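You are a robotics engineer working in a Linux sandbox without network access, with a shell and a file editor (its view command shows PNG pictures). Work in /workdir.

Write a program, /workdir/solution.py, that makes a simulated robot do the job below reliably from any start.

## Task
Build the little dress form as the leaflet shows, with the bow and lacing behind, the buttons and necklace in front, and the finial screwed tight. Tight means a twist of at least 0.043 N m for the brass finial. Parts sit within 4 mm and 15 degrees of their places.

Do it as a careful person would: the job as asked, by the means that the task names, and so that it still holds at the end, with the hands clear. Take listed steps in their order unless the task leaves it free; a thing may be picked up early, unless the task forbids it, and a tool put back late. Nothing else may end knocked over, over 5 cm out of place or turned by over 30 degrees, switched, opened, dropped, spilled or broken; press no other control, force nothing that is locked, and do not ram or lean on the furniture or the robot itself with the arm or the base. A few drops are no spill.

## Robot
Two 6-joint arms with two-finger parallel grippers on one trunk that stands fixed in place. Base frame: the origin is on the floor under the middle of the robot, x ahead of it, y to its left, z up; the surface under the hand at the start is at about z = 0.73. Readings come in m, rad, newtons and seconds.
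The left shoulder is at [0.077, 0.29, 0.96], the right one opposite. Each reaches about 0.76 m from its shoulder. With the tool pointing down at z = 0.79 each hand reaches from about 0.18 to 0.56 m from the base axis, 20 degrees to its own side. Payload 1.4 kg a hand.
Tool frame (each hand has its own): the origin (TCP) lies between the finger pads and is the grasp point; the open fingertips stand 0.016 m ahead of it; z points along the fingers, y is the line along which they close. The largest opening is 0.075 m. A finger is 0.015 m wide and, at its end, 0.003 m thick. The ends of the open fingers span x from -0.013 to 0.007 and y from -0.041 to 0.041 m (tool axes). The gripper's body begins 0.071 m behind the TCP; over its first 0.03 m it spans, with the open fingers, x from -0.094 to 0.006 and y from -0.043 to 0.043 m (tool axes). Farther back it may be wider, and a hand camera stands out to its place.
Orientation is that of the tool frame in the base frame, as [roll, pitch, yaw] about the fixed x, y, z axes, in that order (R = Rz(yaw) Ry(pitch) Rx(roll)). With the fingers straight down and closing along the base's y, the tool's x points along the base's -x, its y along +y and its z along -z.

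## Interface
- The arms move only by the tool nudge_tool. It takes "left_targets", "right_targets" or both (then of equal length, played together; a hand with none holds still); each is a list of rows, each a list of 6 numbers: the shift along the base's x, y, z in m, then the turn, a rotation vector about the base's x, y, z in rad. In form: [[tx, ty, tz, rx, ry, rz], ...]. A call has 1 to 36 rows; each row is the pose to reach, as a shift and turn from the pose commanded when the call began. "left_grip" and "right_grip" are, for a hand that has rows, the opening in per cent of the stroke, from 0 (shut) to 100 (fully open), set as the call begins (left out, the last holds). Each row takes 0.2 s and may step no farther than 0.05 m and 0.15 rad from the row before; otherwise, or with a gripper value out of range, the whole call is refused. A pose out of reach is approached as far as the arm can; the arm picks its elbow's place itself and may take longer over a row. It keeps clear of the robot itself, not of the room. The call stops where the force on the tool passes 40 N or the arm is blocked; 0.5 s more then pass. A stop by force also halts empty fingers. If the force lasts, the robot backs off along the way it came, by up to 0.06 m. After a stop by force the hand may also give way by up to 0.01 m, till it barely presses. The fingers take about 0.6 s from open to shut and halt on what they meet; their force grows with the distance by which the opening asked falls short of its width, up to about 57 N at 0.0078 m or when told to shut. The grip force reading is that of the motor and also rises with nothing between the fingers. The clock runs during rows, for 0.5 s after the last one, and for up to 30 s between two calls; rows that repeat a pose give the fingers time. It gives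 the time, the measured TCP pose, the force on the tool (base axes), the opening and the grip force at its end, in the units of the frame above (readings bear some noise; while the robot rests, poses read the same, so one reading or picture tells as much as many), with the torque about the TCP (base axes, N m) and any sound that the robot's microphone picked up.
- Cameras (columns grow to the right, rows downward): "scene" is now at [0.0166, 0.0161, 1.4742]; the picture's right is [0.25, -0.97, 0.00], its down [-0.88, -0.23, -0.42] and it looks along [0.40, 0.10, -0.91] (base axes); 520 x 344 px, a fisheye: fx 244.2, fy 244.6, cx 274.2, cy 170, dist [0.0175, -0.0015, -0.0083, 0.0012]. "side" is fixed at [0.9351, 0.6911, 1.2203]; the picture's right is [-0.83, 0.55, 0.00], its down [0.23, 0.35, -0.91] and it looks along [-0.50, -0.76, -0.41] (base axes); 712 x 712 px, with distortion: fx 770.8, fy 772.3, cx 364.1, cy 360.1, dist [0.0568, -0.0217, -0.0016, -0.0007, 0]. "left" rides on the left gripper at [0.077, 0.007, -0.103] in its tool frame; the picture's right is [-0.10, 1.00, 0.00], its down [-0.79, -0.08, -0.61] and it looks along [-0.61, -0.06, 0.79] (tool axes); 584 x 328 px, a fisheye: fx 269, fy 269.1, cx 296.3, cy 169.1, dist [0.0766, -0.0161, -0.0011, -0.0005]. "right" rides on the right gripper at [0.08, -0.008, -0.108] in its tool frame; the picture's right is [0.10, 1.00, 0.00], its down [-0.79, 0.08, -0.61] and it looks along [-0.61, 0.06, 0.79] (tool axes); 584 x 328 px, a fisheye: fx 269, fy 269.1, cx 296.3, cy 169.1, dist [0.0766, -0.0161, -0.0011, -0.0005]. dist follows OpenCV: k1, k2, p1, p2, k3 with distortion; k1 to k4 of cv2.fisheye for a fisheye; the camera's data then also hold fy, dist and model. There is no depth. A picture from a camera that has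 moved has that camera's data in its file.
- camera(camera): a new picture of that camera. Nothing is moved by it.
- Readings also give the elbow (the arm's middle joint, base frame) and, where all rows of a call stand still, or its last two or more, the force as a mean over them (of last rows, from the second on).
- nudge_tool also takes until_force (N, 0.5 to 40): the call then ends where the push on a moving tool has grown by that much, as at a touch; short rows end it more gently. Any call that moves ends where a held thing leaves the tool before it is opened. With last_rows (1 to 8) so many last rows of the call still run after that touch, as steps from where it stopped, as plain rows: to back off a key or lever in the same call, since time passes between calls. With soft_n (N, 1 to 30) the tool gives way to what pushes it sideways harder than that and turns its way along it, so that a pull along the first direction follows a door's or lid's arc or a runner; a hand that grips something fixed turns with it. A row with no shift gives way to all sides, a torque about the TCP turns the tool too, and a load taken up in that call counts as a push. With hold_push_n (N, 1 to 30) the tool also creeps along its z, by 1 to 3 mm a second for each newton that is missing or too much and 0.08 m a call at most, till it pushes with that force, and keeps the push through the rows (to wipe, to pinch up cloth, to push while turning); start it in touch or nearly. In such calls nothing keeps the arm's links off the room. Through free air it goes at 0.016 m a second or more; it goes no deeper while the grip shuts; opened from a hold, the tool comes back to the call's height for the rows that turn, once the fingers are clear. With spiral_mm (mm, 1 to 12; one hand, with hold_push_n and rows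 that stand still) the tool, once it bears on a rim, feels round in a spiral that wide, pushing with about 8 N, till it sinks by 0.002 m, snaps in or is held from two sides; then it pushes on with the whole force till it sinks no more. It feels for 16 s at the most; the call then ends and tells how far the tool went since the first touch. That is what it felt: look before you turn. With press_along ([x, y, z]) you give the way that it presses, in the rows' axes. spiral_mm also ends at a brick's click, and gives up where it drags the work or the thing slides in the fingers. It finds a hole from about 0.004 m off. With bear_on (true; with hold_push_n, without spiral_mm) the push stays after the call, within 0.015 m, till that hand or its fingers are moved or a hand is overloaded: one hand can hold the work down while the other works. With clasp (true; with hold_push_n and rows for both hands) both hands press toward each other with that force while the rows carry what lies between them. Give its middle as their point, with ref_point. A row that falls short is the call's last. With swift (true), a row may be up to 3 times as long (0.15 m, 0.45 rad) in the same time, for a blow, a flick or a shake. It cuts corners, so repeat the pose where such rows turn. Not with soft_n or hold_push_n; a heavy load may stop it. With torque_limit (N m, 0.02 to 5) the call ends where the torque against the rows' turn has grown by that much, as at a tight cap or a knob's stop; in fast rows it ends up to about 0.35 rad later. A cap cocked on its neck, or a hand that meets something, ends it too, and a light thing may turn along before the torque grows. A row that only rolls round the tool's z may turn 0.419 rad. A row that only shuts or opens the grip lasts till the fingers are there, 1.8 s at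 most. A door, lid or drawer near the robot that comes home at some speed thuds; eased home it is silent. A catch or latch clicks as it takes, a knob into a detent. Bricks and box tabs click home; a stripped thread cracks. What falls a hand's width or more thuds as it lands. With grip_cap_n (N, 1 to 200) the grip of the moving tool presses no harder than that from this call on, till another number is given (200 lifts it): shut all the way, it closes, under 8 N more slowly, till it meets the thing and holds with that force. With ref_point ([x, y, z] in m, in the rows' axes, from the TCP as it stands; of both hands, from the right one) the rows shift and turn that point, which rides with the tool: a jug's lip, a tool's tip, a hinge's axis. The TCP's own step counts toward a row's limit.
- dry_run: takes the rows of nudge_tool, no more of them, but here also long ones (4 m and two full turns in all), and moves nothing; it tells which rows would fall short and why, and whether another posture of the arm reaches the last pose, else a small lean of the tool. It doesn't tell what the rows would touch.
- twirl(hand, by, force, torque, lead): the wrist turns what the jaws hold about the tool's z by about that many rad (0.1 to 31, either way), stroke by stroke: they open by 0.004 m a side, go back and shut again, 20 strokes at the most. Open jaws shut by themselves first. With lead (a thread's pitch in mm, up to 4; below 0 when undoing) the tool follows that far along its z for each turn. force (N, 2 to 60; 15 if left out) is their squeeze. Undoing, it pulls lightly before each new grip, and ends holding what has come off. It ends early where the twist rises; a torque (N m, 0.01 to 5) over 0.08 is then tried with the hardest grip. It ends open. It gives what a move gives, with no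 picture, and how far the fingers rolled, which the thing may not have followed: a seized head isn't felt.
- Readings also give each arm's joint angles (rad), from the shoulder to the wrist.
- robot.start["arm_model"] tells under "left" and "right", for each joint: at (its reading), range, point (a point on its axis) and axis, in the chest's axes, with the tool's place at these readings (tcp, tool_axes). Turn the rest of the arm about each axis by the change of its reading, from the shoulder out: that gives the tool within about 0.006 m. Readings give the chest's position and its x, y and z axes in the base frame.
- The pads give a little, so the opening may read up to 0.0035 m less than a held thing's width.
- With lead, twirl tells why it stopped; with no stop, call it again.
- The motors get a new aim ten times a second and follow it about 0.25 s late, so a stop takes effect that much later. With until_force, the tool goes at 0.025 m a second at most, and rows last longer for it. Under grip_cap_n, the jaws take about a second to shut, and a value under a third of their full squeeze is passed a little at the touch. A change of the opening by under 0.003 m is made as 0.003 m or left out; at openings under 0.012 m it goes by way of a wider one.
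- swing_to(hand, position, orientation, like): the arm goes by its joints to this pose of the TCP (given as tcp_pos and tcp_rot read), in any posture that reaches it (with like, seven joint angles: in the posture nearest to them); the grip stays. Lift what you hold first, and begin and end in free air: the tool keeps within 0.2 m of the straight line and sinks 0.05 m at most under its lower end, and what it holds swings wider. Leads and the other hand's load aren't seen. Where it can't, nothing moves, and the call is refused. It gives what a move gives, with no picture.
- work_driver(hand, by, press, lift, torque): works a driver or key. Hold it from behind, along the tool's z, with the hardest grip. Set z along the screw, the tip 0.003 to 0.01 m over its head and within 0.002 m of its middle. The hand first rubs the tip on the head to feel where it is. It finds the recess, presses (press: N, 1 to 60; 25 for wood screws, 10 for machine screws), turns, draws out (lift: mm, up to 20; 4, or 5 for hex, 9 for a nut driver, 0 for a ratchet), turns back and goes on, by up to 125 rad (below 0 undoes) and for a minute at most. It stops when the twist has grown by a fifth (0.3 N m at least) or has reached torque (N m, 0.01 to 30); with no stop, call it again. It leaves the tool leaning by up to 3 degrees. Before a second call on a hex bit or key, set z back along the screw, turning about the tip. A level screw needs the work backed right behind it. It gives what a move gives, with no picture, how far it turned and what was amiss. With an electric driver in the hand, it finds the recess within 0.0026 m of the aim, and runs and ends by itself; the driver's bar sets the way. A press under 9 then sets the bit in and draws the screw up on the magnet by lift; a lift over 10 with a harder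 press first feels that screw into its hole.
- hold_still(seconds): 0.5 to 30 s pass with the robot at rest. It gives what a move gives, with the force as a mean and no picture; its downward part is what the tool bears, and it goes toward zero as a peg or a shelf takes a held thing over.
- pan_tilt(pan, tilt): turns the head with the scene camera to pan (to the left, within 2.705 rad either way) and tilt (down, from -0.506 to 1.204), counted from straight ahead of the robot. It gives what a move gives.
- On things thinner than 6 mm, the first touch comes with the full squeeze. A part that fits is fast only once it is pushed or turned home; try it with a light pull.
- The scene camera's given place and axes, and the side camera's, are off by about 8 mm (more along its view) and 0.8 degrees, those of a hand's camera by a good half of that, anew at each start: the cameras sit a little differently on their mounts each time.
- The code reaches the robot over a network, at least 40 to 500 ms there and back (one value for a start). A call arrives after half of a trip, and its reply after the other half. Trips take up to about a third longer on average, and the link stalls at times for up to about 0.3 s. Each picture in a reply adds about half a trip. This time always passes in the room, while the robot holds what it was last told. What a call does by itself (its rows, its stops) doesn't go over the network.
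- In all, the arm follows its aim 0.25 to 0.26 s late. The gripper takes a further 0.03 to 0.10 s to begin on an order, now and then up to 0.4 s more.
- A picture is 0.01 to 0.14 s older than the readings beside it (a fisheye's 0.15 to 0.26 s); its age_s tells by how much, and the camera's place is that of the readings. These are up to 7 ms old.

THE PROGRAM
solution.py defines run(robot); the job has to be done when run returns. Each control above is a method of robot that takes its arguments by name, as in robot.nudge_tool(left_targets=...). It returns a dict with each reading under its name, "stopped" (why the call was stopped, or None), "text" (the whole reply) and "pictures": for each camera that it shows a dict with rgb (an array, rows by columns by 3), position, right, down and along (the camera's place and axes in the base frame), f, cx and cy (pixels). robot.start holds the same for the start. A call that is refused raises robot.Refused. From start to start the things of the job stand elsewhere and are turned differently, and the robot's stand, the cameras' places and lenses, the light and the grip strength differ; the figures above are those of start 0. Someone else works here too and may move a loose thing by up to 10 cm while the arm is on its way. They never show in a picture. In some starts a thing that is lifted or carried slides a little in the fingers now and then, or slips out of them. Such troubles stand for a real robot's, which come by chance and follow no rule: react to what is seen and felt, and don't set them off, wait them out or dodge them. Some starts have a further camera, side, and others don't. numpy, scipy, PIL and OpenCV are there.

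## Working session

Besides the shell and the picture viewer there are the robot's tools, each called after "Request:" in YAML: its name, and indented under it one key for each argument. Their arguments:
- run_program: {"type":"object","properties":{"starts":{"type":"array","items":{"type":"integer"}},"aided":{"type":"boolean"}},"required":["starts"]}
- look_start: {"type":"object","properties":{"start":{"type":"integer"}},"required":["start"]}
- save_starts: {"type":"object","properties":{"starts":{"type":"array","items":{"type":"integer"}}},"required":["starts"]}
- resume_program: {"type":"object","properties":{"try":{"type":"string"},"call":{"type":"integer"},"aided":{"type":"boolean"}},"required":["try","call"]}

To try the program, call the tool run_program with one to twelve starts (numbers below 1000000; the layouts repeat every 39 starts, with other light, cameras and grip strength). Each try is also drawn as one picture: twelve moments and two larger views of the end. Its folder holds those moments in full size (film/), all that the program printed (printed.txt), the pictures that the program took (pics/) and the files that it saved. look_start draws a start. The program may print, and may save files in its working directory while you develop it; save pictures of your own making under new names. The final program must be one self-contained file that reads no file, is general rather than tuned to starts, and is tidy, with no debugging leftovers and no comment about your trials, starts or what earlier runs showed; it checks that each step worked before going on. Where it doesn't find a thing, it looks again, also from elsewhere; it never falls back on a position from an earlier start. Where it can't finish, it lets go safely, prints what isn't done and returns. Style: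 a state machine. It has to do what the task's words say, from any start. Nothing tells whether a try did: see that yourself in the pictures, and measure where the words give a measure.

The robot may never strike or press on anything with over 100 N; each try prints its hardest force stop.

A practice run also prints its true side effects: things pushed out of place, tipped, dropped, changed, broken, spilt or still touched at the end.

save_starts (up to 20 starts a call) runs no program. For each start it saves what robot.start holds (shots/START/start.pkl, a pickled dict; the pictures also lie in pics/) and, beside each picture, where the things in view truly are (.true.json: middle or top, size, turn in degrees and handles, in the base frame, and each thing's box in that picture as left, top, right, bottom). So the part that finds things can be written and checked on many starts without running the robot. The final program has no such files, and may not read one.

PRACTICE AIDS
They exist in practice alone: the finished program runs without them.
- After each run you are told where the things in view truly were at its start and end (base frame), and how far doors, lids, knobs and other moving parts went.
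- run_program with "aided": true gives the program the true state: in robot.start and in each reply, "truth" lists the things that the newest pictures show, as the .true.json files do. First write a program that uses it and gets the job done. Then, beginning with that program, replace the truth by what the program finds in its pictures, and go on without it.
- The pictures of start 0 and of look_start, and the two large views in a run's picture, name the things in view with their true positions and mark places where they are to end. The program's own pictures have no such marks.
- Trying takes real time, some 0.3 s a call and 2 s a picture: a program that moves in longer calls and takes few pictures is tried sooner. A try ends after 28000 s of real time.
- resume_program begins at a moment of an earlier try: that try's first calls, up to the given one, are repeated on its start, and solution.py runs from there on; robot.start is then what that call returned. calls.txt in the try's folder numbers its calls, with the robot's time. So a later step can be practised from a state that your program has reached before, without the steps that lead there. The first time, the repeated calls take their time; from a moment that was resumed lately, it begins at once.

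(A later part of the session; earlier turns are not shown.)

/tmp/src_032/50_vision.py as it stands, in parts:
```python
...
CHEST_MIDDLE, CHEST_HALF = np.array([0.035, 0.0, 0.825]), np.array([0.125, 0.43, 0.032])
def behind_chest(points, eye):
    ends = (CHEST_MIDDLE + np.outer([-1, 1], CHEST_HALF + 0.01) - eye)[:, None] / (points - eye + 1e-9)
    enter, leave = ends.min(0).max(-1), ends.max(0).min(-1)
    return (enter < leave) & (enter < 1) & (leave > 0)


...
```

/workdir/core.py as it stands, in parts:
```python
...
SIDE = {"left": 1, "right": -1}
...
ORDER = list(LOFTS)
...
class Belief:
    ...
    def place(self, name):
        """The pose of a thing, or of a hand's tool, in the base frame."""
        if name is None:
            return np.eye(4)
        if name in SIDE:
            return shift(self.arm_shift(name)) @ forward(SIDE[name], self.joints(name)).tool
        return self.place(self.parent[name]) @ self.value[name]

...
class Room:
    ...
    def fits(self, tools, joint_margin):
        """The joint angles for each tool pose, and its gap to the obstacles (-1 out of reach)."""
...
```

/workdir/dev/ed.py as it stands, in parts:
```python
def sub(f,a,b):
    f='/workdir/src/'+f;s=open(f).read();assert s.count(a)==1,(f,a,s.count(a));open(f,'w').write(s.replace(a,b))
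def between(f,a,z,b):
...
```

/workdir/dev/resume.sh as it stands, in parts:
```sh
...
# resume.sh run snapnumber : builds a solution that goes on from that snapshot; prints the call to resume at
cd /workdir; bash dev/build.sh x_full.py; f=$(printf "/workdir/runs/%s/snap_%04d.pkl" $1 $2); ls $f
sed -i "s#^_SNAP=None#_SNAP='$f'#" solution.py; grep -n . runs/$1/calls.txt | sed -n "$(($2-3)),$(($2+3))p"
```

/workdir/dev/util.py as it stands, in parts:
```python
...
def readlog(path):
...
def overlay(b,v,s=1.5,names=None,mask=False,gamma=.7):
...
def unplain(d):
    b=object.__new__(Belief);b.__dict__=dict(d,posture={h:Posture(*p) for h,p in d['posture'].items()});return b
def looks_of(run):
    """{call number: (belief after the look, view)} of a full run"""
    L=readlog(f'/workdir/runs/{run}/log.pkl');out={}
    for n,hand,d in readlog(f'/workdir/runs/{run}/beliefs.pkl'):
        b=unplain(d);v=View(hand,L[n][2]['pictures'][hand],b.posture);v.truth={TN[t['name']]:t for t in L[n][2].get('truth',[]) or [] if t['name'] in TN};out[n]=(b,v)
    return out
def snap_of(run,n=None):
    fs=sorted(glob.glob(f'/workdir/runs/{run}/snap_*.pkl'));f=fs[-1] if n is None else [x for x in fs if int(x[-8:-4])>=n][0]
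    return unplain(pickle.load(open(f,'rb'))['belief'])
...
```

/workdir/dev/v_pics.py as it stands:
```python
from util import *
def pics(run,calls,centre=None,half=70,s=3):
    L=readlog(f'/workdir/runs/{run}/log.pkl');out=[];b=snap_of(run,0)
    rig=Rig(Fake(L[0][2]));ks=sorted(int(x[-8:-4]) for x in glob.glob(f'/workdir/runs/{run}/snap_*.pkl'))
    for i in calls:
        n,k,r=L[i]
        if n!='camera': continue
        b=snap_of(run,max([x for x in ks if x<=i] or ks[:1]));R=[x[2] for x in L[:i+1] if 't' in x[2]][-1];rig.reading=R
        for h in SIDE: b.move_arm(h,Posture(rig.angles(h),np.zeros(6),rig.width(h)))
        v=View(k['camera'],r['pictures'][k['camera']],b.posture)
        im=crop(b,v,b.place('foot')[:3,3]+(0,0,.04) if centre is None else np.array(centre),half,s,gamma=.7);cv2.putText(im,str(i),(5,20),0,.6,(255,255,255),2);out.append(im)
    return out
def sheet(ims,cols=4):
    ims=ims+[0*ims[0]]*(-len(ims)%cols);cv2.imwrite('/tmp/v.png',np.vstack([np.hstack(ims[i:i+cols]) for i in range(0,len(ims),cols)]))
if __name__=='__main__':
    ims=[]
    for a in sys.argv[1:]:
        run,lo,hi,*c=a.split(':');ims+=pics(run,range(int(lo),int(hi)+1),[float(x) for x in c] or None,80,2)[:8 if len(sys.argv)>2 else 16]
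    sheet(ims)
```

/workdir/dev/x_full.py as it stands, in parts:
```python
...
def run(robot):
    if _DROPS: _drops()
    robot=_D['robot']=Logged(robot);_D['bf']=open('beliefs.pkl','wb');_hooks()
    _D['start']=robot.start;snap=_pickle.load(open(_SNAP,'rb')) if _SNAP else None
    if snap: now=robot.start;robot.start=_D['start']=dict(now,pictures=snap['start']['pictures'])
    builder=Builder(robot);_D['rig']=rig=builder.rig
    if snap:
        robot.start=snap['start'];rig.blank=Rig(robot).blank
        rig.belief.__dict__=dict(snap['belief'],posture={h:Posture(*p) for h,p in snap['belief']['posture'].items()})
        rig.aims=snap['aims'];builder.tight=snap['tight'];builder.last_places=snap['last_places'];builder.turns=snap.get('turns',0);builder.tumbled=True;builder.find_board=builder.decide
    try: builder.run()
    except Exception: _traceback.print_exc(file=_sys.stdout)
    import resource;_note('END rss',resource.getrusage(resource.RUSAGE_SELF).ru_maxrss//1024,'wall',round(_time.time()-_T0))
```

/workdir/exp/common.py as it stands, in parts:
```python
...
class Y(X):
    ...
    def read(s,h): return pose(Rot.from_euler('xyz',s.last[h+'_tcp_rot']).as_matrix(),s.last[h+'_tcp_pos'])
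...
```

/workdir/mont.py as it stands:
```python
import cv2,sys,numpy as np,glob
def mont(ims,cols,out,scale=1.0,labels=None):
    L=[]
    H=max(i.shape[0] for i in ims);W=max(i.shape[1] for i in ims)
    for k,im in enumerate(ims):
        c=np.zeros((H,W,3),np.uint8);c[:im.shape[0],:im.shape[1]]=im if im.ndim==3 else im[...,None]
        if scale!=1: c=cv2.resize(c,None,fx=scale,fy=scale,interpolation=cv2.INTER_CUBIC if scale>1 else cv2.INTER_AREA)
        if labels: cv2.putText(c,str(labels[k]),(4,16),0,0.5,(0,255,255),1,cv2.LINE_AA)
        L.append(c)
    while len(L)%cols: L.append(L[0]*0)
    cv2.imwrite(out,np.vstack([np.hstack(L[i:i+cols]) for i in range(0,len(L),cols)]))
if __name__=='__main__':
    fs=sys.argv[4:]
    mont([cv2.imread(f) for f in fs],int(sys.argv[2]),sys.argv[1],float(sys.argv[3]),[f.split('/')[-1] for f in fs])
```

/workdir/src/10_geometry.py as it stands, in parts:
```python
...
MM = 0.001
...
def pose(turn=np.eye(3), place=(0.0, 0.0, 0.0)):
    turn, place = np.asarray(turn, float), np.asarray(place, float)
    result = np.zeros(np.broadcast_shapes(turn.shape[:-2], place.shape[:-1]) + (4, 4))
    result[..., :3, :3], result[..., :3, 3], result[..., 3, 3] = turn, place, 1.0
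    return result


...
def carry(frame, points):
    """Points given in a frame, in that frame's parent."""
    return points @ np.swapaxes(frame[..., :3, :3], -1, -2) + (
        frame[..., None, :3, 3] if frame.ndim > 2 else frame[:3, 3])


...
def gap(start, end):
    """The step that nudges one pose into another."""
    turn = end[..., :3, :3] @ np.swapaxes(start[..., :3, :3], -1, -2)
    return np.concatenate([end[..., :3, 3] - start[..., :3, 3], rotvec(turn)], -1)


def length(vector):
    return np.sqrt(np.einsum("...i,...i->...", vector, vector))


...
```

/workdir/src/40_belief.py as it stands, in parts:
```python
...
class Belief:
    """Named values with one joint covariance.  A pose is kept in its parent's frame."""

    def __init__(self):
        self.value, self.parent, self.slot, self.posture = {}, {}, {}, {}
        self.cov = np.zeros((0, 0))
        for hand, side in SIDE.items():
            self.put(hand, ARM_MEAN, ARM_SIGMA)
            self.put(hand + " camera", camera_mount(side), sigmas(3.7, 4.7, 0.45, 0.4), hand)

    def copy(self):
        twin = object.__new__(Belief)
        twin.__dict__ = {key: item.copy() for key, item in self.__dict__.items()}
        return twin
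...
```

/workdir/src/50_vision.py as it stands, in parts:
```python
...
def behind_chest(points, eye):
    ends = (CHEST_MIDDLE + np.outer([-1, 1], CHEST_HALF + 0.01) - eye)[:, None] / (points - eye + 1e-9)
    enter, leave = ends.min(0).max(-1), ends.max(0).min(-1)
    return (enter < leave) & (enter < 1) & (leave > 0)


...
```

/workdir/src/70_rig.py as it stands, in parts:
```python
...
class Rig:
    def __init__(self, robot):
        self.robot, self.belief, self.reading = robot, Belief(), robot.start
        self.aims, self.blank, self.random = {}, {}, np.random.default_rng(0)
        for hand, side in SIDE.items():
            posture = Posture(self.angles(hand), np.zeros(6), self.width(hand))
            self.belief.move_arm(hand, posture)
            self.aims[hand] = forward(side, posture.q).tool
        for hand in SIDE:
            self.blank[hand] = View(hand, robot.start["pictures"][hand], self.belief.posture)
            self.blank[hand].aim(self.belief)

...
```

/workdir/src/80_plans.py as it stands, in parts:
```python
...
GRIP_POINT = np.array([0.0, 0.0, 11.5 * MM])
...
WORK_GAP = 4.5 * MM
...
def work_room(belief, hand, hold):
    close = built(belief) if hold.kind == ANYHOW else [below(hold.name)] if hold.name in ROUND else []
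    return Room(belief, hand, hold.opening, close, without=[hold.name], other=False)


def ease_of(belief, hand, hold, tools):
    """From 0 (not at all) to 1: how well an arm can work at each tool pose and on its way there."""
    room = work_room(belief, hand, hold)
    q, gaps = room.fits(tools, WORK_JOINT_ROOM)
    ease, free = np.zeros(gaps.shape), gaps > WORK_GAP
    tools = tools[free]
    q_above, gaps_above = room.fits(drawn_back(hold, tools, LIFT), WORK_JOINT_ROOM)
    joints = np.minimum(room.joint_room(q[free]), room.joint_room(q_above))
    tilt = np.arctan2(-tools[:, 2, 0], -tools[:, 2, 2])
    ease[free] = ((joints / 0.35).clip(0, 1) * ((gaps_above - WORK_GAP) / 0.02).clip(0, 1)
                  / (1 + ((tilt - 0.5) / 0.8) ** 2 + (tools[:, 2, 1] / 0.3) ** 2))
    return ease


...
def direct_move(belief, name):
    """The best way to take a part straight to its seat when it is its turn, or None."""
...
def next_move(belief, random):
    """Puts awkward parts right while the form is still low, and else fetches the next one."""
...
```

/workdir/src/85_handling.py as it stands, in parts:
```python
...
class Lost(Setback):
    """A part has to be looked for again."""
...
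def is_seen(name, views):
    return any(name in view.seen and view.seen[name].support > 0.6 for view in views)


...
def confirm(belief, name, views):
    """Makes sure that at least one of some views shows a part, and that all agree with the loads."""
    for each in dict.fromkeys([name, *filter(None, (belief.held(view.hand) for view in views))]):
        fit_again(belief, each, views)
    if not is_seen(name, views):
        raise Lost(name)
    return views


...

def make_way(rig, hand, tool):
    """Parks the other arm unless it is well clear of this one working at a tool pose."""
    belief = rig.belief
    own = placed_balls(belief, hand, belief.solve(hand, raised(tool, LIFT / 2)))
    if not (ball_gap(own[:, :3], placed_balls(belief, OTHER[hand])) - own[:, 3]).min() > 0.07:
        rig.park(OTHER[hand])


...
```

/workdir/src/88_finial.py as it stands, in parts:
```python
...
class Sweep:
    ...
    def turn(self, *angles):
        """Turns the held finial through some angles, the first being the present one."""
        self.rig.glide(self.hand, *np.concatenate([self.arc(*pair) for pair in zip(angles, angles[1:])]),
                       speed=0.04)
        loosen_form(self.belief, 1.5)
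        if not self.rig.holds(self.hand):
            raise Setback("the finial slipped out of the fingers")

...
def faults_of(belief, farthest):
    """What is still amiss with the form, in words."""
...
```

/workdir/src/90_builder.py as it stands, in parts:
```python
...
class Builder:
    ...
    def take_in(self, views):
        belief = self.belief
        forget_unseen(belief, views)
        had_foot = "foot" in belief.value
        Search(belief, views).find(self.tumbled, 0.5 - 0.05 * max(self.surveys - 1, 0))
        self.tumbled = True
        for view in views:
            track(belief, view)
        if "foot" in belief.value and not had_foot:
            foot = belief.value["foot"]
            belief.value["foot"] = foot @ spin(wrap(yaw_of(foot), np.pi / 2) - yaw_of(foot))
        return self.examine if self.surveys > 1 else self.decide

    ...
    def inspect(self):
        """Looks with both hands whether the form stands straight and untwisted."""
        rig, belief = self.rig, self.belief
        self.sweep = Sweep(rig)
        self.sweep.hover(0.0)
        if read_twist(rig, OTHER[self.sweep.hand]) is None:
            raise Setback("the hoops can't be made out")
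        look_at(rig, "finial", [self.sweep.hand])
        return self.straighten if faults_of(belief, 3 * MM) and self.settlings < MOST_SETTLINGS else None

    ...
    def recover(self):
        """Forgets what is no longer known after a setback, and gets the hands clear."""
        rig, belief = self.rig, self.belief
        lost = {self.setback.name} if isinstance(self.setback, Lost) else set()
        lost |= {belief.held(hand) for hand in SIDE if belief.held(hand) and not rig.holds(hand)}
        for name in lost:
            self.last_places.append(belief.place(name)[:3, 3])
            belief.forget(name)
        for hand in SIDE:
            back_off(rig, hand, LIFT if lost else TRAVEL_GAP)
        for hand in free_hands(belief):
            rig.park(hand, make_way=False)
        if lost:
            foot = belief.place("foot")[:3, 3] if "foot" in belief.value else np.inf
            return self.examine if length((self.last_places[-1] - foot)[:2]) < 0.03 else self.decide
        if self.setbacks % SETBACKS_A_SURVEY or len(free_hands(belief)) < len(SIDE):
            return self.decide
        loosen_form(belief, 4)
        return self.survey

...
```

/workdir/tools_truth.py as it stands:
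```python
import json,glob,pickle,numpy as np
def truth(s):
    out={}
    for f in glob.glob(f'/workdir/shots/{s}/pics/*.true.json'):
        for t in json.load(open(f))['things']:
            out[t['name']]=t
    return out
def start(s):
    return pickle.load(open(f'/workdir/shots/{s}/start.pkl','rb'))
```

```bash
cd /workdir/dev && export OMP_NUM_THREADS=1 OPENBLAS_NUM_THREADS=1 && python3 - <<'EOF'
from util import *
Lk=looks_of('035_start109');ims=[overlay(*Lk[n],s=1.15) for n in (88,89,98,121,129,130)]
from v_pics import sheet
sheet(ims,2)
del Lk
for run in ('035_start109','035_start111','035_start113','035_start114','035_start116'):
    n,h,d=readlog(f'/workdir/runs/{run}/beliefs.pkl')[-1];b=unplain(d)
    print(run,[((b.place(m)-b.place('foot'))[:2,3]*1000).round(1).tolist() for m in ORDER[3:]])
EOF
```

```text
035_start109 [[0.1, -0.1], [0.6, -0.2], [0.6, 0.2], [0.4, 0.4], [0.4, 0.0], [0.7, -0.1], [0.6, -0.2]]
035_start111 [[0.3, 0.0], [0.3, -0.2], [0.1, 0.2], [0.1, 0.3], [-0.1, 0.1], [-0.0, 0.1], [0.0, 0.1]]
035_start113 [[-0.2, -0.0], [-0.2, -0.2], [-0.6, -0.5], [-0.4, -0.3], [-0.3, -0.5], [-0.4, -0.6], [-0.3, -0.6]]
035_start114 [[-0.3, 0.2], [-0.5, 0.5], [-0.8, 0.2], [-0.9, 0.1], [-0.8, 0.1], [-0.9, 0.1], [-1.0, 0.2]]
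035_start116 [[0.7, 0.1], [1.1, 0.3], [1.3, 0.8], [1.3, 1.0], [1.6, 0.8], [1.7, 0.7], [1.9, 0.7]]
```

View /tmp/v.png

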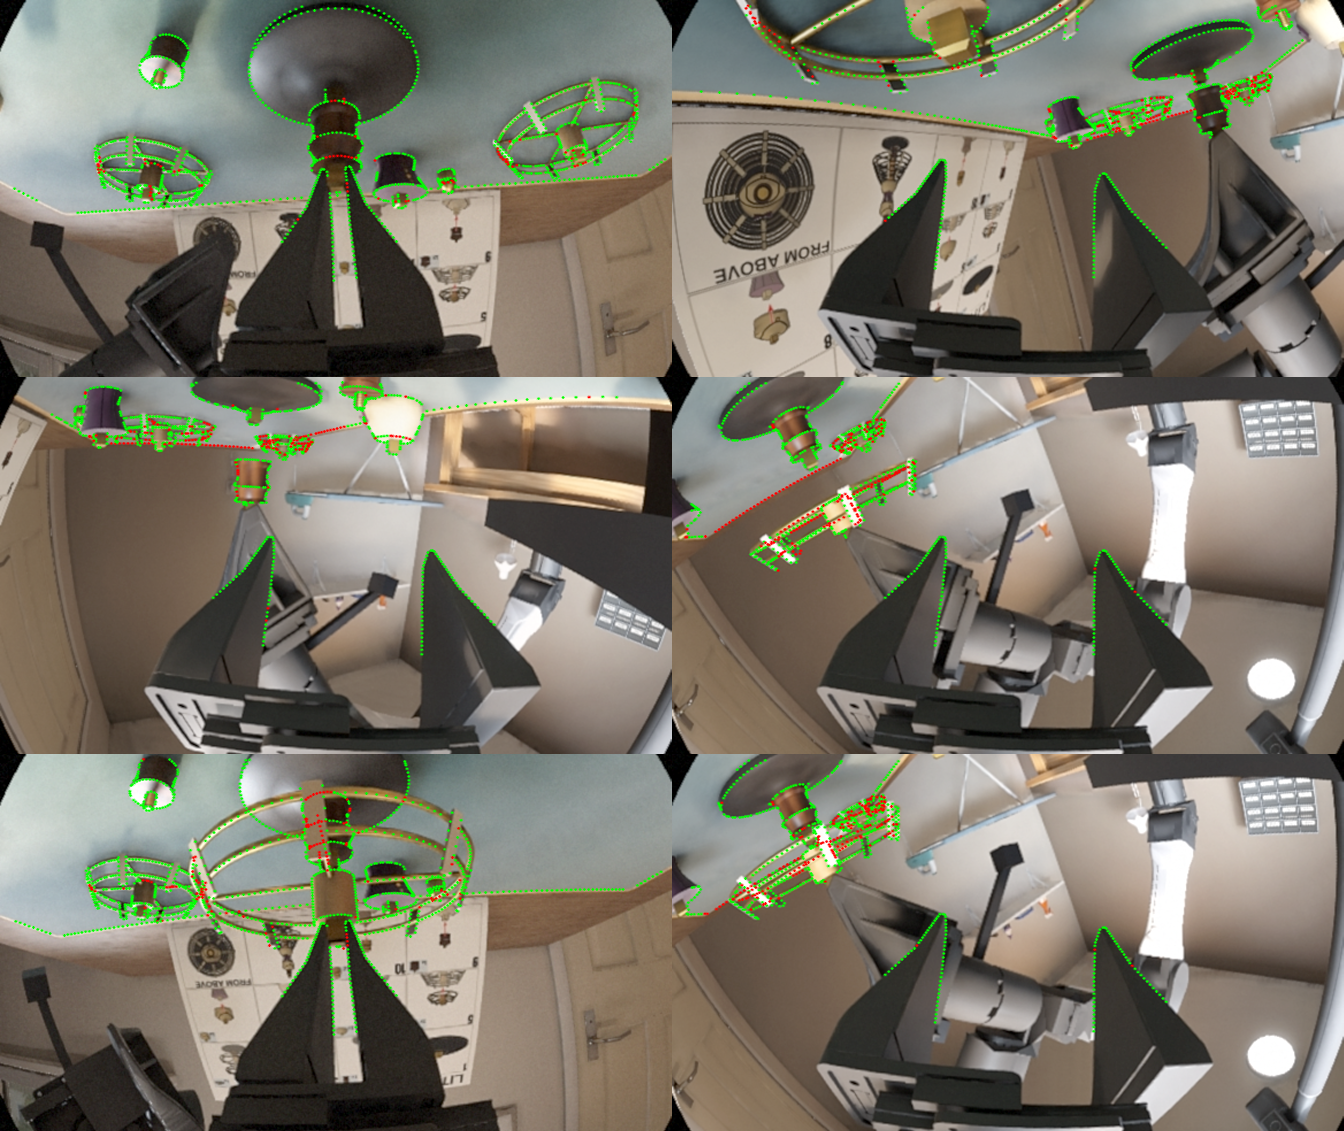

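```bash
cd /workdir/dev && export OMP_NUM_THREADS=1 OPENBLAS_NUM_THREADS=1 && cat ../src/10_geometry.py | sed -n 1,113p | grep -n "def gap" -A8; python3 - <<'EOF'
from ed import *
sub('50_vision.py','''    ends = (CHEST_MIDDLE + np.outer([-1, 1], CHEST_HALF + 0.01) - eye)[:, None] / (points - eye + 1e-9)
''','''    ends = ((CHEST_MIDDLE + np.outer([-1, 1], CHEST_HALF + 0.01))[:, None] - eye) / (points - eye + 1e-9)
''')
sub('40_belief.py','''    """Named values with one joint covariance.  A pose is kept in its parent's frame."""
''','''    """Named values with one joint covariance.  A pose is kept in its parent's frame.

    It also keeps, for each hand, the tool poses at which a step has failed.
    """
''')
sub('40_belief.py','''        self.cov = np.zeros((0, 0))
''','''        self.cov, self.failures = np.zeros((0, 0)), {hand: () for hand in SIDE}
''')
sub('80_plans.py','''    ease[free] = ((joints / 0.35).clip(0, 1) * ((gaps_above - WORK_GAP) / 0.02).clip(0, 1)
                  / (1 + ((tilt - 0.5) / 0.8) ** 2 + (tools[:, 2, 1] / 0.3) ** 2))
    return ease
''','''    blind = behind_chest(carry(tools, 2.5 * GRIP_POINT), carry(tools, belief.value[hand + " camera"][:3, 3]))
    ease[free] = ((joints / 0.35).clip(0, 1) * ((gaps_above - WORK_GAP) / 0.02).clip(0, 1) * (1 - 0.8 * blind)
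                  / (1 + ((tilt - 0.5) / 0.8) ** 2 + (tools[:, 2, 1] / 0.3) ** 2))
    for failure in belief.failures[hand]:
        off = gap(failure, tools)
        ease[free] *= 1 - 0.7 * np.exp(-(length(off[:, :3]) / 0.02) ** 2 - (length(off[:, 3:]) / 0.45) ** 2)
    return ease
''')
sub('85_handling.py','''    """Makes sure that at least one of some views shows a part, and that all agree with the loads."""''',
'''    """Makes sure that some views show a part, unless it is hidden in all, and that they agree with the loads."""''')
sub('85_handling.py','''    if not is_seen(name, views):
        raise Lost(name)
    return views
''','''    if any(name in view.seen for view in views) and not is_seen(name, views):
        raise Lost(name)
    return views
''')
sub('85_handling.py','''def make_way(rig, hand, tool):
    """Parks the other arm unless it is well clear of this one working at a tool pose."""
    belief = rig.belief
''','''def begin_work(rig, hand, tool):
    """Notes at which tool pose a hand is going to work, and parks the other arm unless it is well clear."""
    belief, rig.work = rig.belief, {hand: tool}
''')
import re
for f in ('85_handling.py','88_finial.py'):
    p='/workdir/src/'+f;s=open(p).read();open(p,'w').write(s.replace('make_way(rig,','begin_work(rig,'))
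sub('70_rig.py','''        self.aims, self.blank, self.random = {}, {}, np.random.default_rng(0)''','''        self.aims, self.blank, self.work, self.random = {}, {}, {}, np.random.default_rng(0)''')
sub('90_builder.py','''        belief = self.belief
        whole =''','''        belief, self.rig.work = self.belief, {}
        whole =''')
sub('90_builder.py','''        lost = {self.setback.name} if''','''        while rig.work:
            hand, tool = rig.work.popitem()
            belief.failures[hand] += (tool,)
        lost = {self.setback.name} if''')
sub('90_builder.py','faults_of(belief, 3 * MM)','faults_of(belief, 2.5 * MM)')
s=open('util.py').read();s=s.replace("b=object.__new__(Belief);b.__dict__=dict(d,","b=object.__new__(Belief);d.setdefault('failures',{h:() for h in SIDE});b.__dict__=dict(d,");open('util.py','w').write(s)
s=open('x_full.py').read();s=s.replace("rig.belief.__dict__=dict(snap['belief'],","snap['belief'].setdefault('failures',{h:() for h in SIDE});rig.belief.__dict__=dict(snap['belief'],");open('x_full.py','w').write(s)
EOF
grep -n "def carry" -A6 ../src/10_geometry.py; bash build.sh x_full.py; python3 - <<'EOF'
from util import *
for n in (28,208):
  b=snap_of('035_start112',n);r=np.random.default_rng(0)
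  for k in range(5):
    m=next_move(b,r) if n>100 else direct_move(b,'hip')
    T=b.place(m.hold.name)@m.turn@m.grasp
    print(n,m.hold.name,m.hand,f'{m.ease:.2f}','tilt',np.degrees(np.arctan2(-T[2,0],-T[2,2])).round(),'cam',carry(T,b.value[m.hand+' camera'][:3,3]),'gap',work_room(b,m.hand,m.hold).fits(T,.02)[1]*1000,m.spot is None)
    b.failures[m.hand]+=(T,)
EOF
```

```text
70:def gap(start, end):
71-    """The step that nudges one pose into another."""
72-    turn = end[..., :3, :3] @ np.swapaxes(start[..., :3, :3], -1, -2)
73-    return np.concatenate([end[..., :3, 3] - start[..., :3, 3], rotvec(turn)], -1)
74-
75-
76-def length(vector):
77-    return np.sqrt(np.einsum("...i,...i->...", vector, vector))
78-
59:def carry(frame, points):
60-    """Points given in a frame, in that frame's parent."""
61-    return points @ np.swapaxes(frame[..., :3, :3], -1, -2) + (
62-        frame[..., None, :3, 3] if frame.ndim > 2 else frame[:3, 3])
63-
64-
65-def nudged(frame, step):Traceback (most recent call last):
  File "<stdin>", line 5, in <module>
  File "/workdir/core.py", line 1895, in direct_move
    here, turns = pick_ease(future, hand, hold)
                  ~~~~~~~~~^^^^^^^^^^^^^^^^^^^^
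  File "/workdir/core.py", line 1843, in pick_ease
    ease, turns = grasp_ease(belief, hand, hold, belief.place(hold.name) @ askew)
                  ~~~~~~~~~~^^^^^^^^^^^^^^^^^^^^^^^^^^^^^^^^^^^^^^^^^^^^^^^^^^^^^
  File "/workdir/core.py", line 1834, in grasp_ease
    table[..., wanted] = ease_of(belief, hand, hold, tools)
                         ~~~~~~~^^^^^^^^^^^^^^^^^^^^^^^^^^^
  File "/workdir/core.py", line 1820, in ease_of
    blind = behind_chest(carry(tools, 2.5 * GRIP_POINT), carry(tools, belief.value[hand + " camera"][:3, 3]))
  File "/workdir/core.py", line 725, in behind_chest
    ends = ((CHEST_MIDDLE + np.outer([-1, 1], CHEST_HALF + 0.01))[:, None] - eye) / (points - eye + 1e-9)
            ~~~~~~~~~~~~~~~~~~~~~~~~~~~~~~~~~~~~~~~~~~~~~~~~~~~~~~~~~~~~~~~^~~~~
ValueError: operands could not be broadcast together with shapes (2,1,3) (66,66,3) 
```

```bash
cd /workdir/dev && export OMP_NUM_THREADS=1 OPENBLAS_NUM_THREADS=1 && python3 - <<'EOF'
from ed import *
sub('80_plans.py','''    blind = behind_chest(carry(tools, 2.5 * GRIP_POINT), carry(tools, belief.value[hand + " camera"][:3, 3]))
''','''    sightline = carry(tools, np.array([2.5 * GRIP_POINT, belief.value[hand + " camera"][:3, 3]]))
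    blind = behind_chest(sightline[:, 0], sightline[:, 1])
''')
EOF
bash build.sh x_full.py; python3 - <<'EOF'
from util import *
for n in (28,208):
  b=snap_of('035_start112',n);r=np.random.default_rng(0)
  for k in range(5):
    m=next_move(b,r) if n>100 else direct_move(b,'hip')
    T=b.place(m.hold.name)@m.turn@m.grasp
    print(n,m.hold.name,m.hand,f'{m.ease:.2f}','tilt',np.degrees(np.arctan2(-T[2,0],-T[2,2])).round(),'cam',carry(T,b.value[m.hand+' camera'][:3,3]),'gap',work_room(b,m.hand,m.hold).fits(T,.02)[1]*1000,m.spot is None)
    b.failures[m.hand]+=(T,)
EOF
cat t_plan.py; grep -n "def arm_balls" -B32 -A16 ../src/20_kinematics.py
```

```text
28 hip right 0.48 tilt 5.0 cam [ 0.18 -0.08  0.89] gap 10.94819945131006 True
28 hip left 0.32 tilt 10.0 cam [ 0.19 -0.06  0.88] gap 8.189221067767441 True
28 hip right 0.26 tilt 20.0 cam [ 0.27 -0.27  0.86] gap 7.231385290852852 True
28 hip right 0.15 tilt 10.0 cam [ 0.18 -0.07  0.88] gap 8.189221067319098 True
28 hip right 0.11 tilt 5.0 cam [ 0.14 -0.2   0.89] gap 9.64481919192866 True
208 hip right 0.48 tilt 5.0 cam [ 0.18 -0.08  0.89] gap 11.144902505957369 True
208 hip right 0.39 tilt 20.0 cam [ 0.27 -0.27  0.86] gap 6.504656994899782 True
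208 hip left 0.33 tilt 10.0 cam [ 0.19 -0.06  0.88] gap 7.561565106527376 True
208 hip right 0.15 tilt 10.0 cam [ 0.17 -0.07  0.88] gap 7.5615651062485165 True
208 hip right 0.55 tilt 40.0 cam [ 0.28 -0.29  0.82] gap 18.856961701830002 False
from util import *
import tools_truth as tt
def truth_belief(s):
    T={TN[n]:t for n,t in tt.truth(s).items() if n in TN};b=Belief()
    for h in SIDE: b.move_arm(h,Posture(PARKED[h],np.zeros(6),STROKE))
    B=tpose(T['board']) if 'board' in T else tpose(T['foot'])@shift([0,.03,0]);B[2,3]=BOARD_TOP;b.put('board',B,np.zeros(6))
    for n in ORDER:
        X=invert(B)@tpose(T[n]);t=T[n]
        if 3<t['tilt']<60:
            spot=X[:2,3];beyond=abs(spot)-BOARD_HALF;out=np.r_[np.sign(spot)*(beyond==beyond.max()),0]
            X=shift(np.r_[spot,-.003])@spin(t['tilt']*DEG,np.cross(UP,out))@pose(X[:3,:3])
        b.put(n,X,np.zeros(6),'board')
    return b
def tilt_of(T): return np.degrees(np.arctan2(-T[2,0],-T[2,2]))
def sk(m):
    a=round(np.degrees(wrap(yaw_of(m.turn),np.pi/2)));return f'[SK{a}]' if a and m.hold.name not in ROUND else ''
if __name__=='__main__':
  for s in map(int,sys.argv[1:]):
    b=truth_belief(s);o=[];t0=time.time();R=np.random.default_rng(0)
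    for n in ORDER[:0:-1]:
        for k in range(3):
            m=direct_move(b,n)
            if m is None or m.ease<EASY_ENOUGH:
                t1=time.time();m2=staging_move(b,n,R)
                if m2 is None: o.append(f'{n[:3]} NOSTAGE({m.ease if m else 0:.2f})');break
                o.append(f'{n[:3]}>{m2.hand[0]}{tilt_of(b.place(n)@m2.turn@m2.grasp):.0f}/{tilt_of(m2.spot@m2.grasp):.0f}:{m2.ease:.2f}{sk(m2)}({time.time()-t1:.0f}s)')
                X=m2.spot
                if lean_of(X)<1: X=shift(np.r_[X[:2,3],BOARD_TOP])@spin(yaw_of(X))
                b.put(n,invert(b.place('board'))@X,np.zeros(6),'board')
    o.append('||')
    for n in ORDER[1:]:
        m=direct_move(b,n);o.append(f'{m.hand[0]}{tilt_of(m.grasp):.0f}:{m.ease:.1f}{sk(m)}' if m else n[:3]+':NONE')
    print(s,' '.join(o),f'{time.time()-t0:.0f}s')
74-    centres = np.concatenate([(pivots[..., :4, :] + pivots[..., 1:5, :]) / 2,
75-                              pivots[..., 4:, :] + [[0.02], [0.08]] * ahead], -2)
76-    moments = np.flip(np.cumsum(np.flip(centres * LINK_WEIGHTS[:, None], -2), -2), -2)
77-    borne = np.cumsum(LINK_WEIGHTS[::-1])[::-1]
78-    return dot(chain.axes, np.cross(moments - pivots * borne[:, None], -UP))
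79-
80-
81-def camera_mount(side):
82-    along, right = np.array([-0.6095, -0.0595 * side, 0.7905]), np.array([-0.0975 * side, 0.9953, 0])
83-    turn = rot(rotvec(np.stack([right, np.cross(along, right), along], -1)))
84-    return pose(turn, [0.0798, 0.0078 * side, -0.108])
85-
86-
87-# Balls (x, y, z, radius in mm, tool frame) that fill a shut finger and the rest of the hand.
88-FINGER_BALLS = MM * np.array([
89-    (4.5, 1.5, 14.5, 1.5), (-3, 1.5, 14.5, 1.5), (4, 2.2, 6, 2.5), (-10, 2.2, 6, 2.5),
90-    (3, 3, -4, 4), (-8, 3, -4, 4), (-18, 3, -4, 4), (1, 4.5, -16, 6), (-13, 4.5, -16, 6),
91-    (-27, 4.5, -16, 6), (-2, 8, -30, 10), (-21, 8, -30, 10), (-39, 8, -30, 10),
92-    (-5, 12, -45, 14), (-30, 12, -45, 14), (-55, 12, -45, 14),
93-    (-7, 13, -63, 16), (-32, 13, -63, 16), (-57, 13, -63, 16), (-80, 13, -63, 16)])
94-HAND_BALLS = MM * np.array(
95-    [(x, y, -84, 21) for x in (-8, -44, -80) for y in (-33, 0, 33)]
96-    + [(-44, 0, -112, 35), (-44, 0, -142, 36), (-44, 0, -172, 42), (-82, 0, -106, 21),
97-       (5, 0, -118, 11), (26, 0, -116, 11), (47, 0, -114, 11), (66, 0, -112, 14),
98-       (84, 0, -112, 25)])
99-
100-
101-def hand_balls(width):
102-    finger = FINGER_BALLS + [0, width / 2, 0, 0]
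103-    return np.vstack([finger, finger * [1, -1, 1, 1], HAND_BALLS])
104-
105-
106:def arm_balls(side, q, riders):
107-    """Centres and radii of balls round the arm's links and of those that ride on its tool."""
108-    chain = forward(side, q)
109-    _, shoulder, elbow, knuckle, wrist, _ = np.moveaxis(chain.pivots, -2, 0)
110-    hinge = side * chain.axes[..., 4, :]
111-    crook = elbow + 0.06 * np.cross(unit(knuckle - elbow), chain.axes[..., 2, :])
112-    links = [wrist + 0.052 * hinge, knuckle + 0.03 * hinge, knuckle, elbow]
113-    links += [crook + share * (knuckle - crook) for share in (0.1, 0.35, 0.6, 0.8)]
114-    links += [shoulder + share * (elbow - shoulder) for share in (0.5, 0.75)]
115-    radii = np.r_[riders[:, 3], 0.042, 0.04, 0.045, 0.055, [0.046] * 6]
116-    return np.concatenate([carry(chain.tool, riders[:, :3]), np.stack(links, -2)], -2), radii
117-
118-
```

```bash
cd /workdir/dev && export OMP_NUM_THREADS=1 OPENBLAS_NUM_THREADS=1 && ls ../runs | awk -F_ '$1>=25' | awk -F'_start' '{a[$1]=a[$1]" "$2"("$2%39")"} END{for(k in a) print k,a[k]}' | sort; (python3 t_plan.py $(seq 0 19) > /tmp/p1.txt &  python3 t_plan.py $(seq 20 38) > /tmp/p2.txt; wait); cat /tmp/p1.txt /tmp/p2.txt | cut -c1-260
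```

```text
025  1(1)
026  1(1)
027  1(1)
028  0(0) 10(10) 2(2) 24(24) 5(5) 7(7)
029  1(1) 39(0) 52(13) 56(17) 65(26) 76(37)
030  46(7) 58(19) 62(23) 67(28) 71(32) 76(37)
031  3(3) 4(4) 6(6) 67(28) 8(8) 9(9)
032  11(11) 12(12) 14(14) 6(6) 8(8) 9(9)
033  14(14) 15(15) 16(16) 18(18) 20(20) 8(8)
034  60(21) 61(22) 64(25) 66(27) 68(29) 69(30)
035  109(31) 111(33) 112(34) 113(35) 114(36) 116(38)
0 fin>r45/-24:0.29(1s) nec>l30/30:0.89(2s) bus>l60/60:0.02[SK30](0s) || l30:1.0 l56:0.2[SK10] r30:1.0 l35:1.0 r35:0.3 r30:1.0 r30:1.0 r40:0.9 r45:0.7 6s
1 fin>r30/-39:0.26(2s) || l30:1.0 l30:1.0 r30:1.0 l30:1.0 r30:1.0 l30:1.0 l35:0.6 r30:1.0 r40:0.9 4s
2 fin>r45/-24:0.26(2s) bus>l40/40:0.89(0s) || l30:1.0 l45:0.8 r30:1.0 l30:1.0 r40:0.3 r30:1.0 r30:1.0 r35:1.0 r45:0.7 4s
3 fin>r45/-24:0.30(1s) nec>l30/30:1.00(3s) || l30:1.0 l40:0.9 r30:1.0 l30:1.0 r35:0.9 r30:1.0 l35:1.0 r30:1.0 r45:0.8 6s
4 fin>l30/-39:0.06(1s) bus>l30/30:1.00(1s) || l30:1.0 l30:1.0 l30:1.0 l30:1.0 r40:0.4 r30:1.0 l30:1.0 r30:1.0 l45:0.8 4s
5 lar>r45/45:0.07[SK-20](1s) || l30:1.0 r30:1.0 r30:1.0 l35:1.0 r20:0.6 r30:1.0 l45:0.8 r35:1.0 r40:0.6 2s
6 fin>r30/30:0.29(5s) fin>r-22/46:0.29(1s) bus>r30/30:1.00(1s) cor>r30/30:1.00(1s) || l30:1.0 l56:0.5 r30:1.0 l35:1.0 r35:0.3 r30:1.0 r30:1.0 r40:0.9 r45:0.7 10s
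7 fin>r45/-24:0.37(1s) bus>l30/30:0.99(1s) || l30:1.0 r40:0.9 r30:1.0 r30:1.0 r25:0.8 r30:1.0 r25:1.0 r30:1.0 r35:1.0 4s
8 fin>l-22/46:0.34(1s) bus>l30/30:1.00(1s) cor>l30/30:1.00(1s) || l30:1.0 l30:1.0 r30:1.0 l30:1.0 l30:1.0 l30:1.0 l30:1.0 r35:1.0 r40:0.9 5s
9 fin>l45/-25:0.20(1s) bus>l40/40:0.89(0s) hip>l30/30:1.00(1s) || l30:1.0 l40:0.9 r30:1.0 l30:1.0 r30:1.0 r30:1.0 r30:1.0 r40:0.2 r45:0.8 4s
10 fin>l-22/47:0.29(1s) || l30:1.0 l30:1.0 r30:1.0 l30:1.0 r10:0.2 l30:1.0 r30:0.5 r30:1.0 r40:0.9 5s
11 fin>l-22/46:0.27(2s) hip>l30/30:1.00(1s) || l30:1.0 l40:0.9 l30:1.0 l30:1.0 r30:1.0 r30:1.0 l45:0.8 l45:0.8 l45:0.7 4s
12 fin>l-22/46:0.28(1s) || l30:1.0 l40:0.9 l30:1.0 l30:1.0 r25:1.0 r35:1.0 l35:1.0 l35:0.9 l45:0.7 3s
13 fin>l-22/49:0.09(1s) lar>r45/45:0.07[SK-20](1s) || l30:1.0 r30:1.0 r30:1.0 l35:1.0 r30:1.0 r30:1.0 r58:0.4 r35:1.0 r40:0.9 3s
14 fin>r45/-24:0.30(1s) || l30:1.0 l40:0.9 r30:1.0 l30:1.0 r30:0.9 r30:1.0 l35:1.0 r30:1.0 r45:0.8 2s
15 fin>r45/-24:0.37(1s) || l30:1.0 r30:1.0 r30:1.0 l30:1.0 r15:0.5 r30:1.0 r50:0.5 r30:0.3 r35:1.0 3s
16 fin>r37/-31:0.32(2s) nec>l30/30:0.97(3s) bus>l30/30:0.96(2s) hip>r30/30:1.00(3s) || l30:1.0 l30:1.0 r30:1.0 l30:1.0 r30:1.0 l30:1.0 l35:1.0 r30:1.0 r35:0.9 12s
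17 fin>l-22/46:0.34(1s) || l30:1.0 r35:1.0 r30:1.0 l30:1.0 r25:1.0 r30:1.0 l35:0.2[SK-10] r30:1.0 r40:0.9 3s
18 fin>l37/-32:0.11(1s) || l30:1.0 l30:1.0 r30:1.0 l30:1.0 r30:1.0 r30:1.0 l25:0.7 r35:1.0 l45:0.7 3s
19 fin>r37/-31:0.24(1s) bus>l30/30:1.00(1s) || l30:1.0 l30:1.0 r30:1.0 l30:1.0 l40:0.5 r30:1.0 l30:1.0 r40:0.2 r35:1.0 5s
20 fin>l-22/46:0.30(1s) hip>l30/30:1.00(1s) || l30:1.0 l40:0.9 r30:1.0 l30:1.0 r30:1.0 r30:1.0 l54:0.5 r35:0.3 r45:0.8 4s
21 fin>l45/-24:0.32(1s) hip>r30/30:1.00(1s) || l30:1.0 l35:1.0 l30:1.0 l30:1.0 r30:1.0 r30:1.0 l25:1.0 r35:0.9 r40:0.8 4s
22 fin>r45/-24:0.28(1s) bus>l30/30:1.00(0s) hip>l30/30:1.00(1s) || l30:1.0 l40:0.9 l30:1.0 l30:1.0 r30:1.0 r35:1.0 l30:1.0 r45:0.6 l45:0.7 5s
23 fin>l30/30:0.35(7s) fin>r-22/46:0.35(1s) || l35:1.0 r35:1.0 r30:1.0 l30:1.0 l30:0.8 r30:1.0 l35:1.0 r30:0.5 r35:0.9 9s
24 fin>l30/30:0.34(7s) fin>r-22/46:0.34(2s) nec>l30/30:0.90(3s) bus>l35/35:0.89(0s) hip>l30/30:1.00(1s) || l30:1.0 l35:1.0 l30:1.0 l30:1.0 l30:1.0 r30:1.0 r30:1.0 r35:0.9 r40:0.9 16s
25 fin>l30/30:0.30(7s) fin>r45/-24:0.30(1s) bus>l50/50:0.67(1s) hip>l30/30:1.00(1s) || l30:1.0 l40:0.9 r30:1.0 l30:1.0 l30:1.0 r30:1.0 r30:1.0 r30:1.0 r45:0.8 12s
26 fin>l-22/46:0.26(1s) bus>l45/45:0.79(1s) || l30:1.0 l45:0.2[SK-10] r30:1.0 l30:1.0 l30:1.0 r30:1.0 r30:1.0 r35:1.0 r50:0.7 4s
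27 fin>l15/15:0.07(6s) fin>l-22/46:0.34(1s) sma>l30/30:1.00(7s) || l30:1.0 l30:1.0 r30:1.0 l30:1.0 r30:1.0 r30:1.0 r45:0.7 r30:1.0 r40:0.9 16s
28 fin>l45/-24:0.27(1s) bus>l35/35:0.91(0s) || l30:1.0 l40:0.9 r30:1.0 l30:1.0 r30:1.0 r30:1.0 r30:1.0 l40:0.9 l45:0.7 3s
29 bus>l30/30:1.00(0s) || l30:1.0 l30:1.0 r30:1.0 l30:1.0 r30:0.6 r30:1.0 r30:1.0 r30:1.0 l50:0.7 2s
30 fin>l-22/46:0.13(1s) bus>l30/30:1.00(0s) || l40:0.9 l30:1.0 r30:1.0 l30:1.0 r25:0.9 r30:1.0 l30:1.0 r30:1.0 r40:0.9 3s
31 fin>r-22/46:0.30(1s) bus>l30/30:0.44(0s) || l30:1.0 l40:0.9 r30:1.0 l30:1.0 l30:1.0 r30:1.0 r30:1.0 r40:0.3 r45:0.8 3s
32 fin>l30/30:0.35(8s) fin>r45/-24:0.35(1s) bus>l30/30:1.00(0s) || l30:1.0 l30:1.0 r30:1.0 l30:1.0 r30:0.7 r30:1.0 l30:1.0 r30:1.0 r35:0.9 11s
33 fin>r30/-42:0.24(1s) || l30:1.0 l30:1.0 r25:1.0 l30:1.0 r30:0.7 r30:1.0 l30:1.0 r40:0.2 r40:0.9 3s
34 fin>r37/-32:0.31(1s) nec>l30/30:1.00(2s) bus>l30/30:1.00(1s) || l30:1.0 l30:1.0 r15:0.8 l30:1.0 r20:0.5 r30:1.0 l30:1.0 r30:1.0 r30:0.9 5s
35 fin>r30/-39:0.08(1s) || l30:1.0 l30:1.0 r30:1.0 l30:1.0 l30:1.0 l30:1.0 l35:1.0 r30:0.6 r40:0.9 3s
36 nec>l30/30:0.89(3s) hip>l37/20:0.60(1s) || l30:1.0 l40:0.9 r30:1.0 l30:1.0 r30:1.0 r30:1.0 l52:0.6 l40:0.9 l45:0.7 5s
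37 fin>r30/30:0.36(5s) fin>r-22/47:0.33(1s) || l30:1.0 l30:1.0 r30:1.0 l30:1.0 r30:1.0 r30:1.0 l25:0.1[SK10] r30:1.0 r35:0.9 7s
38 fin>r-22/46:0.36(1s) bus>l30/30:1.00(0s) || l30:1.0 l30:1.0 r30:1.0 l30:1.0 r10:0.3 r30:1.0 l30:1.0 r30:1.0 r35:0.9 3s
```

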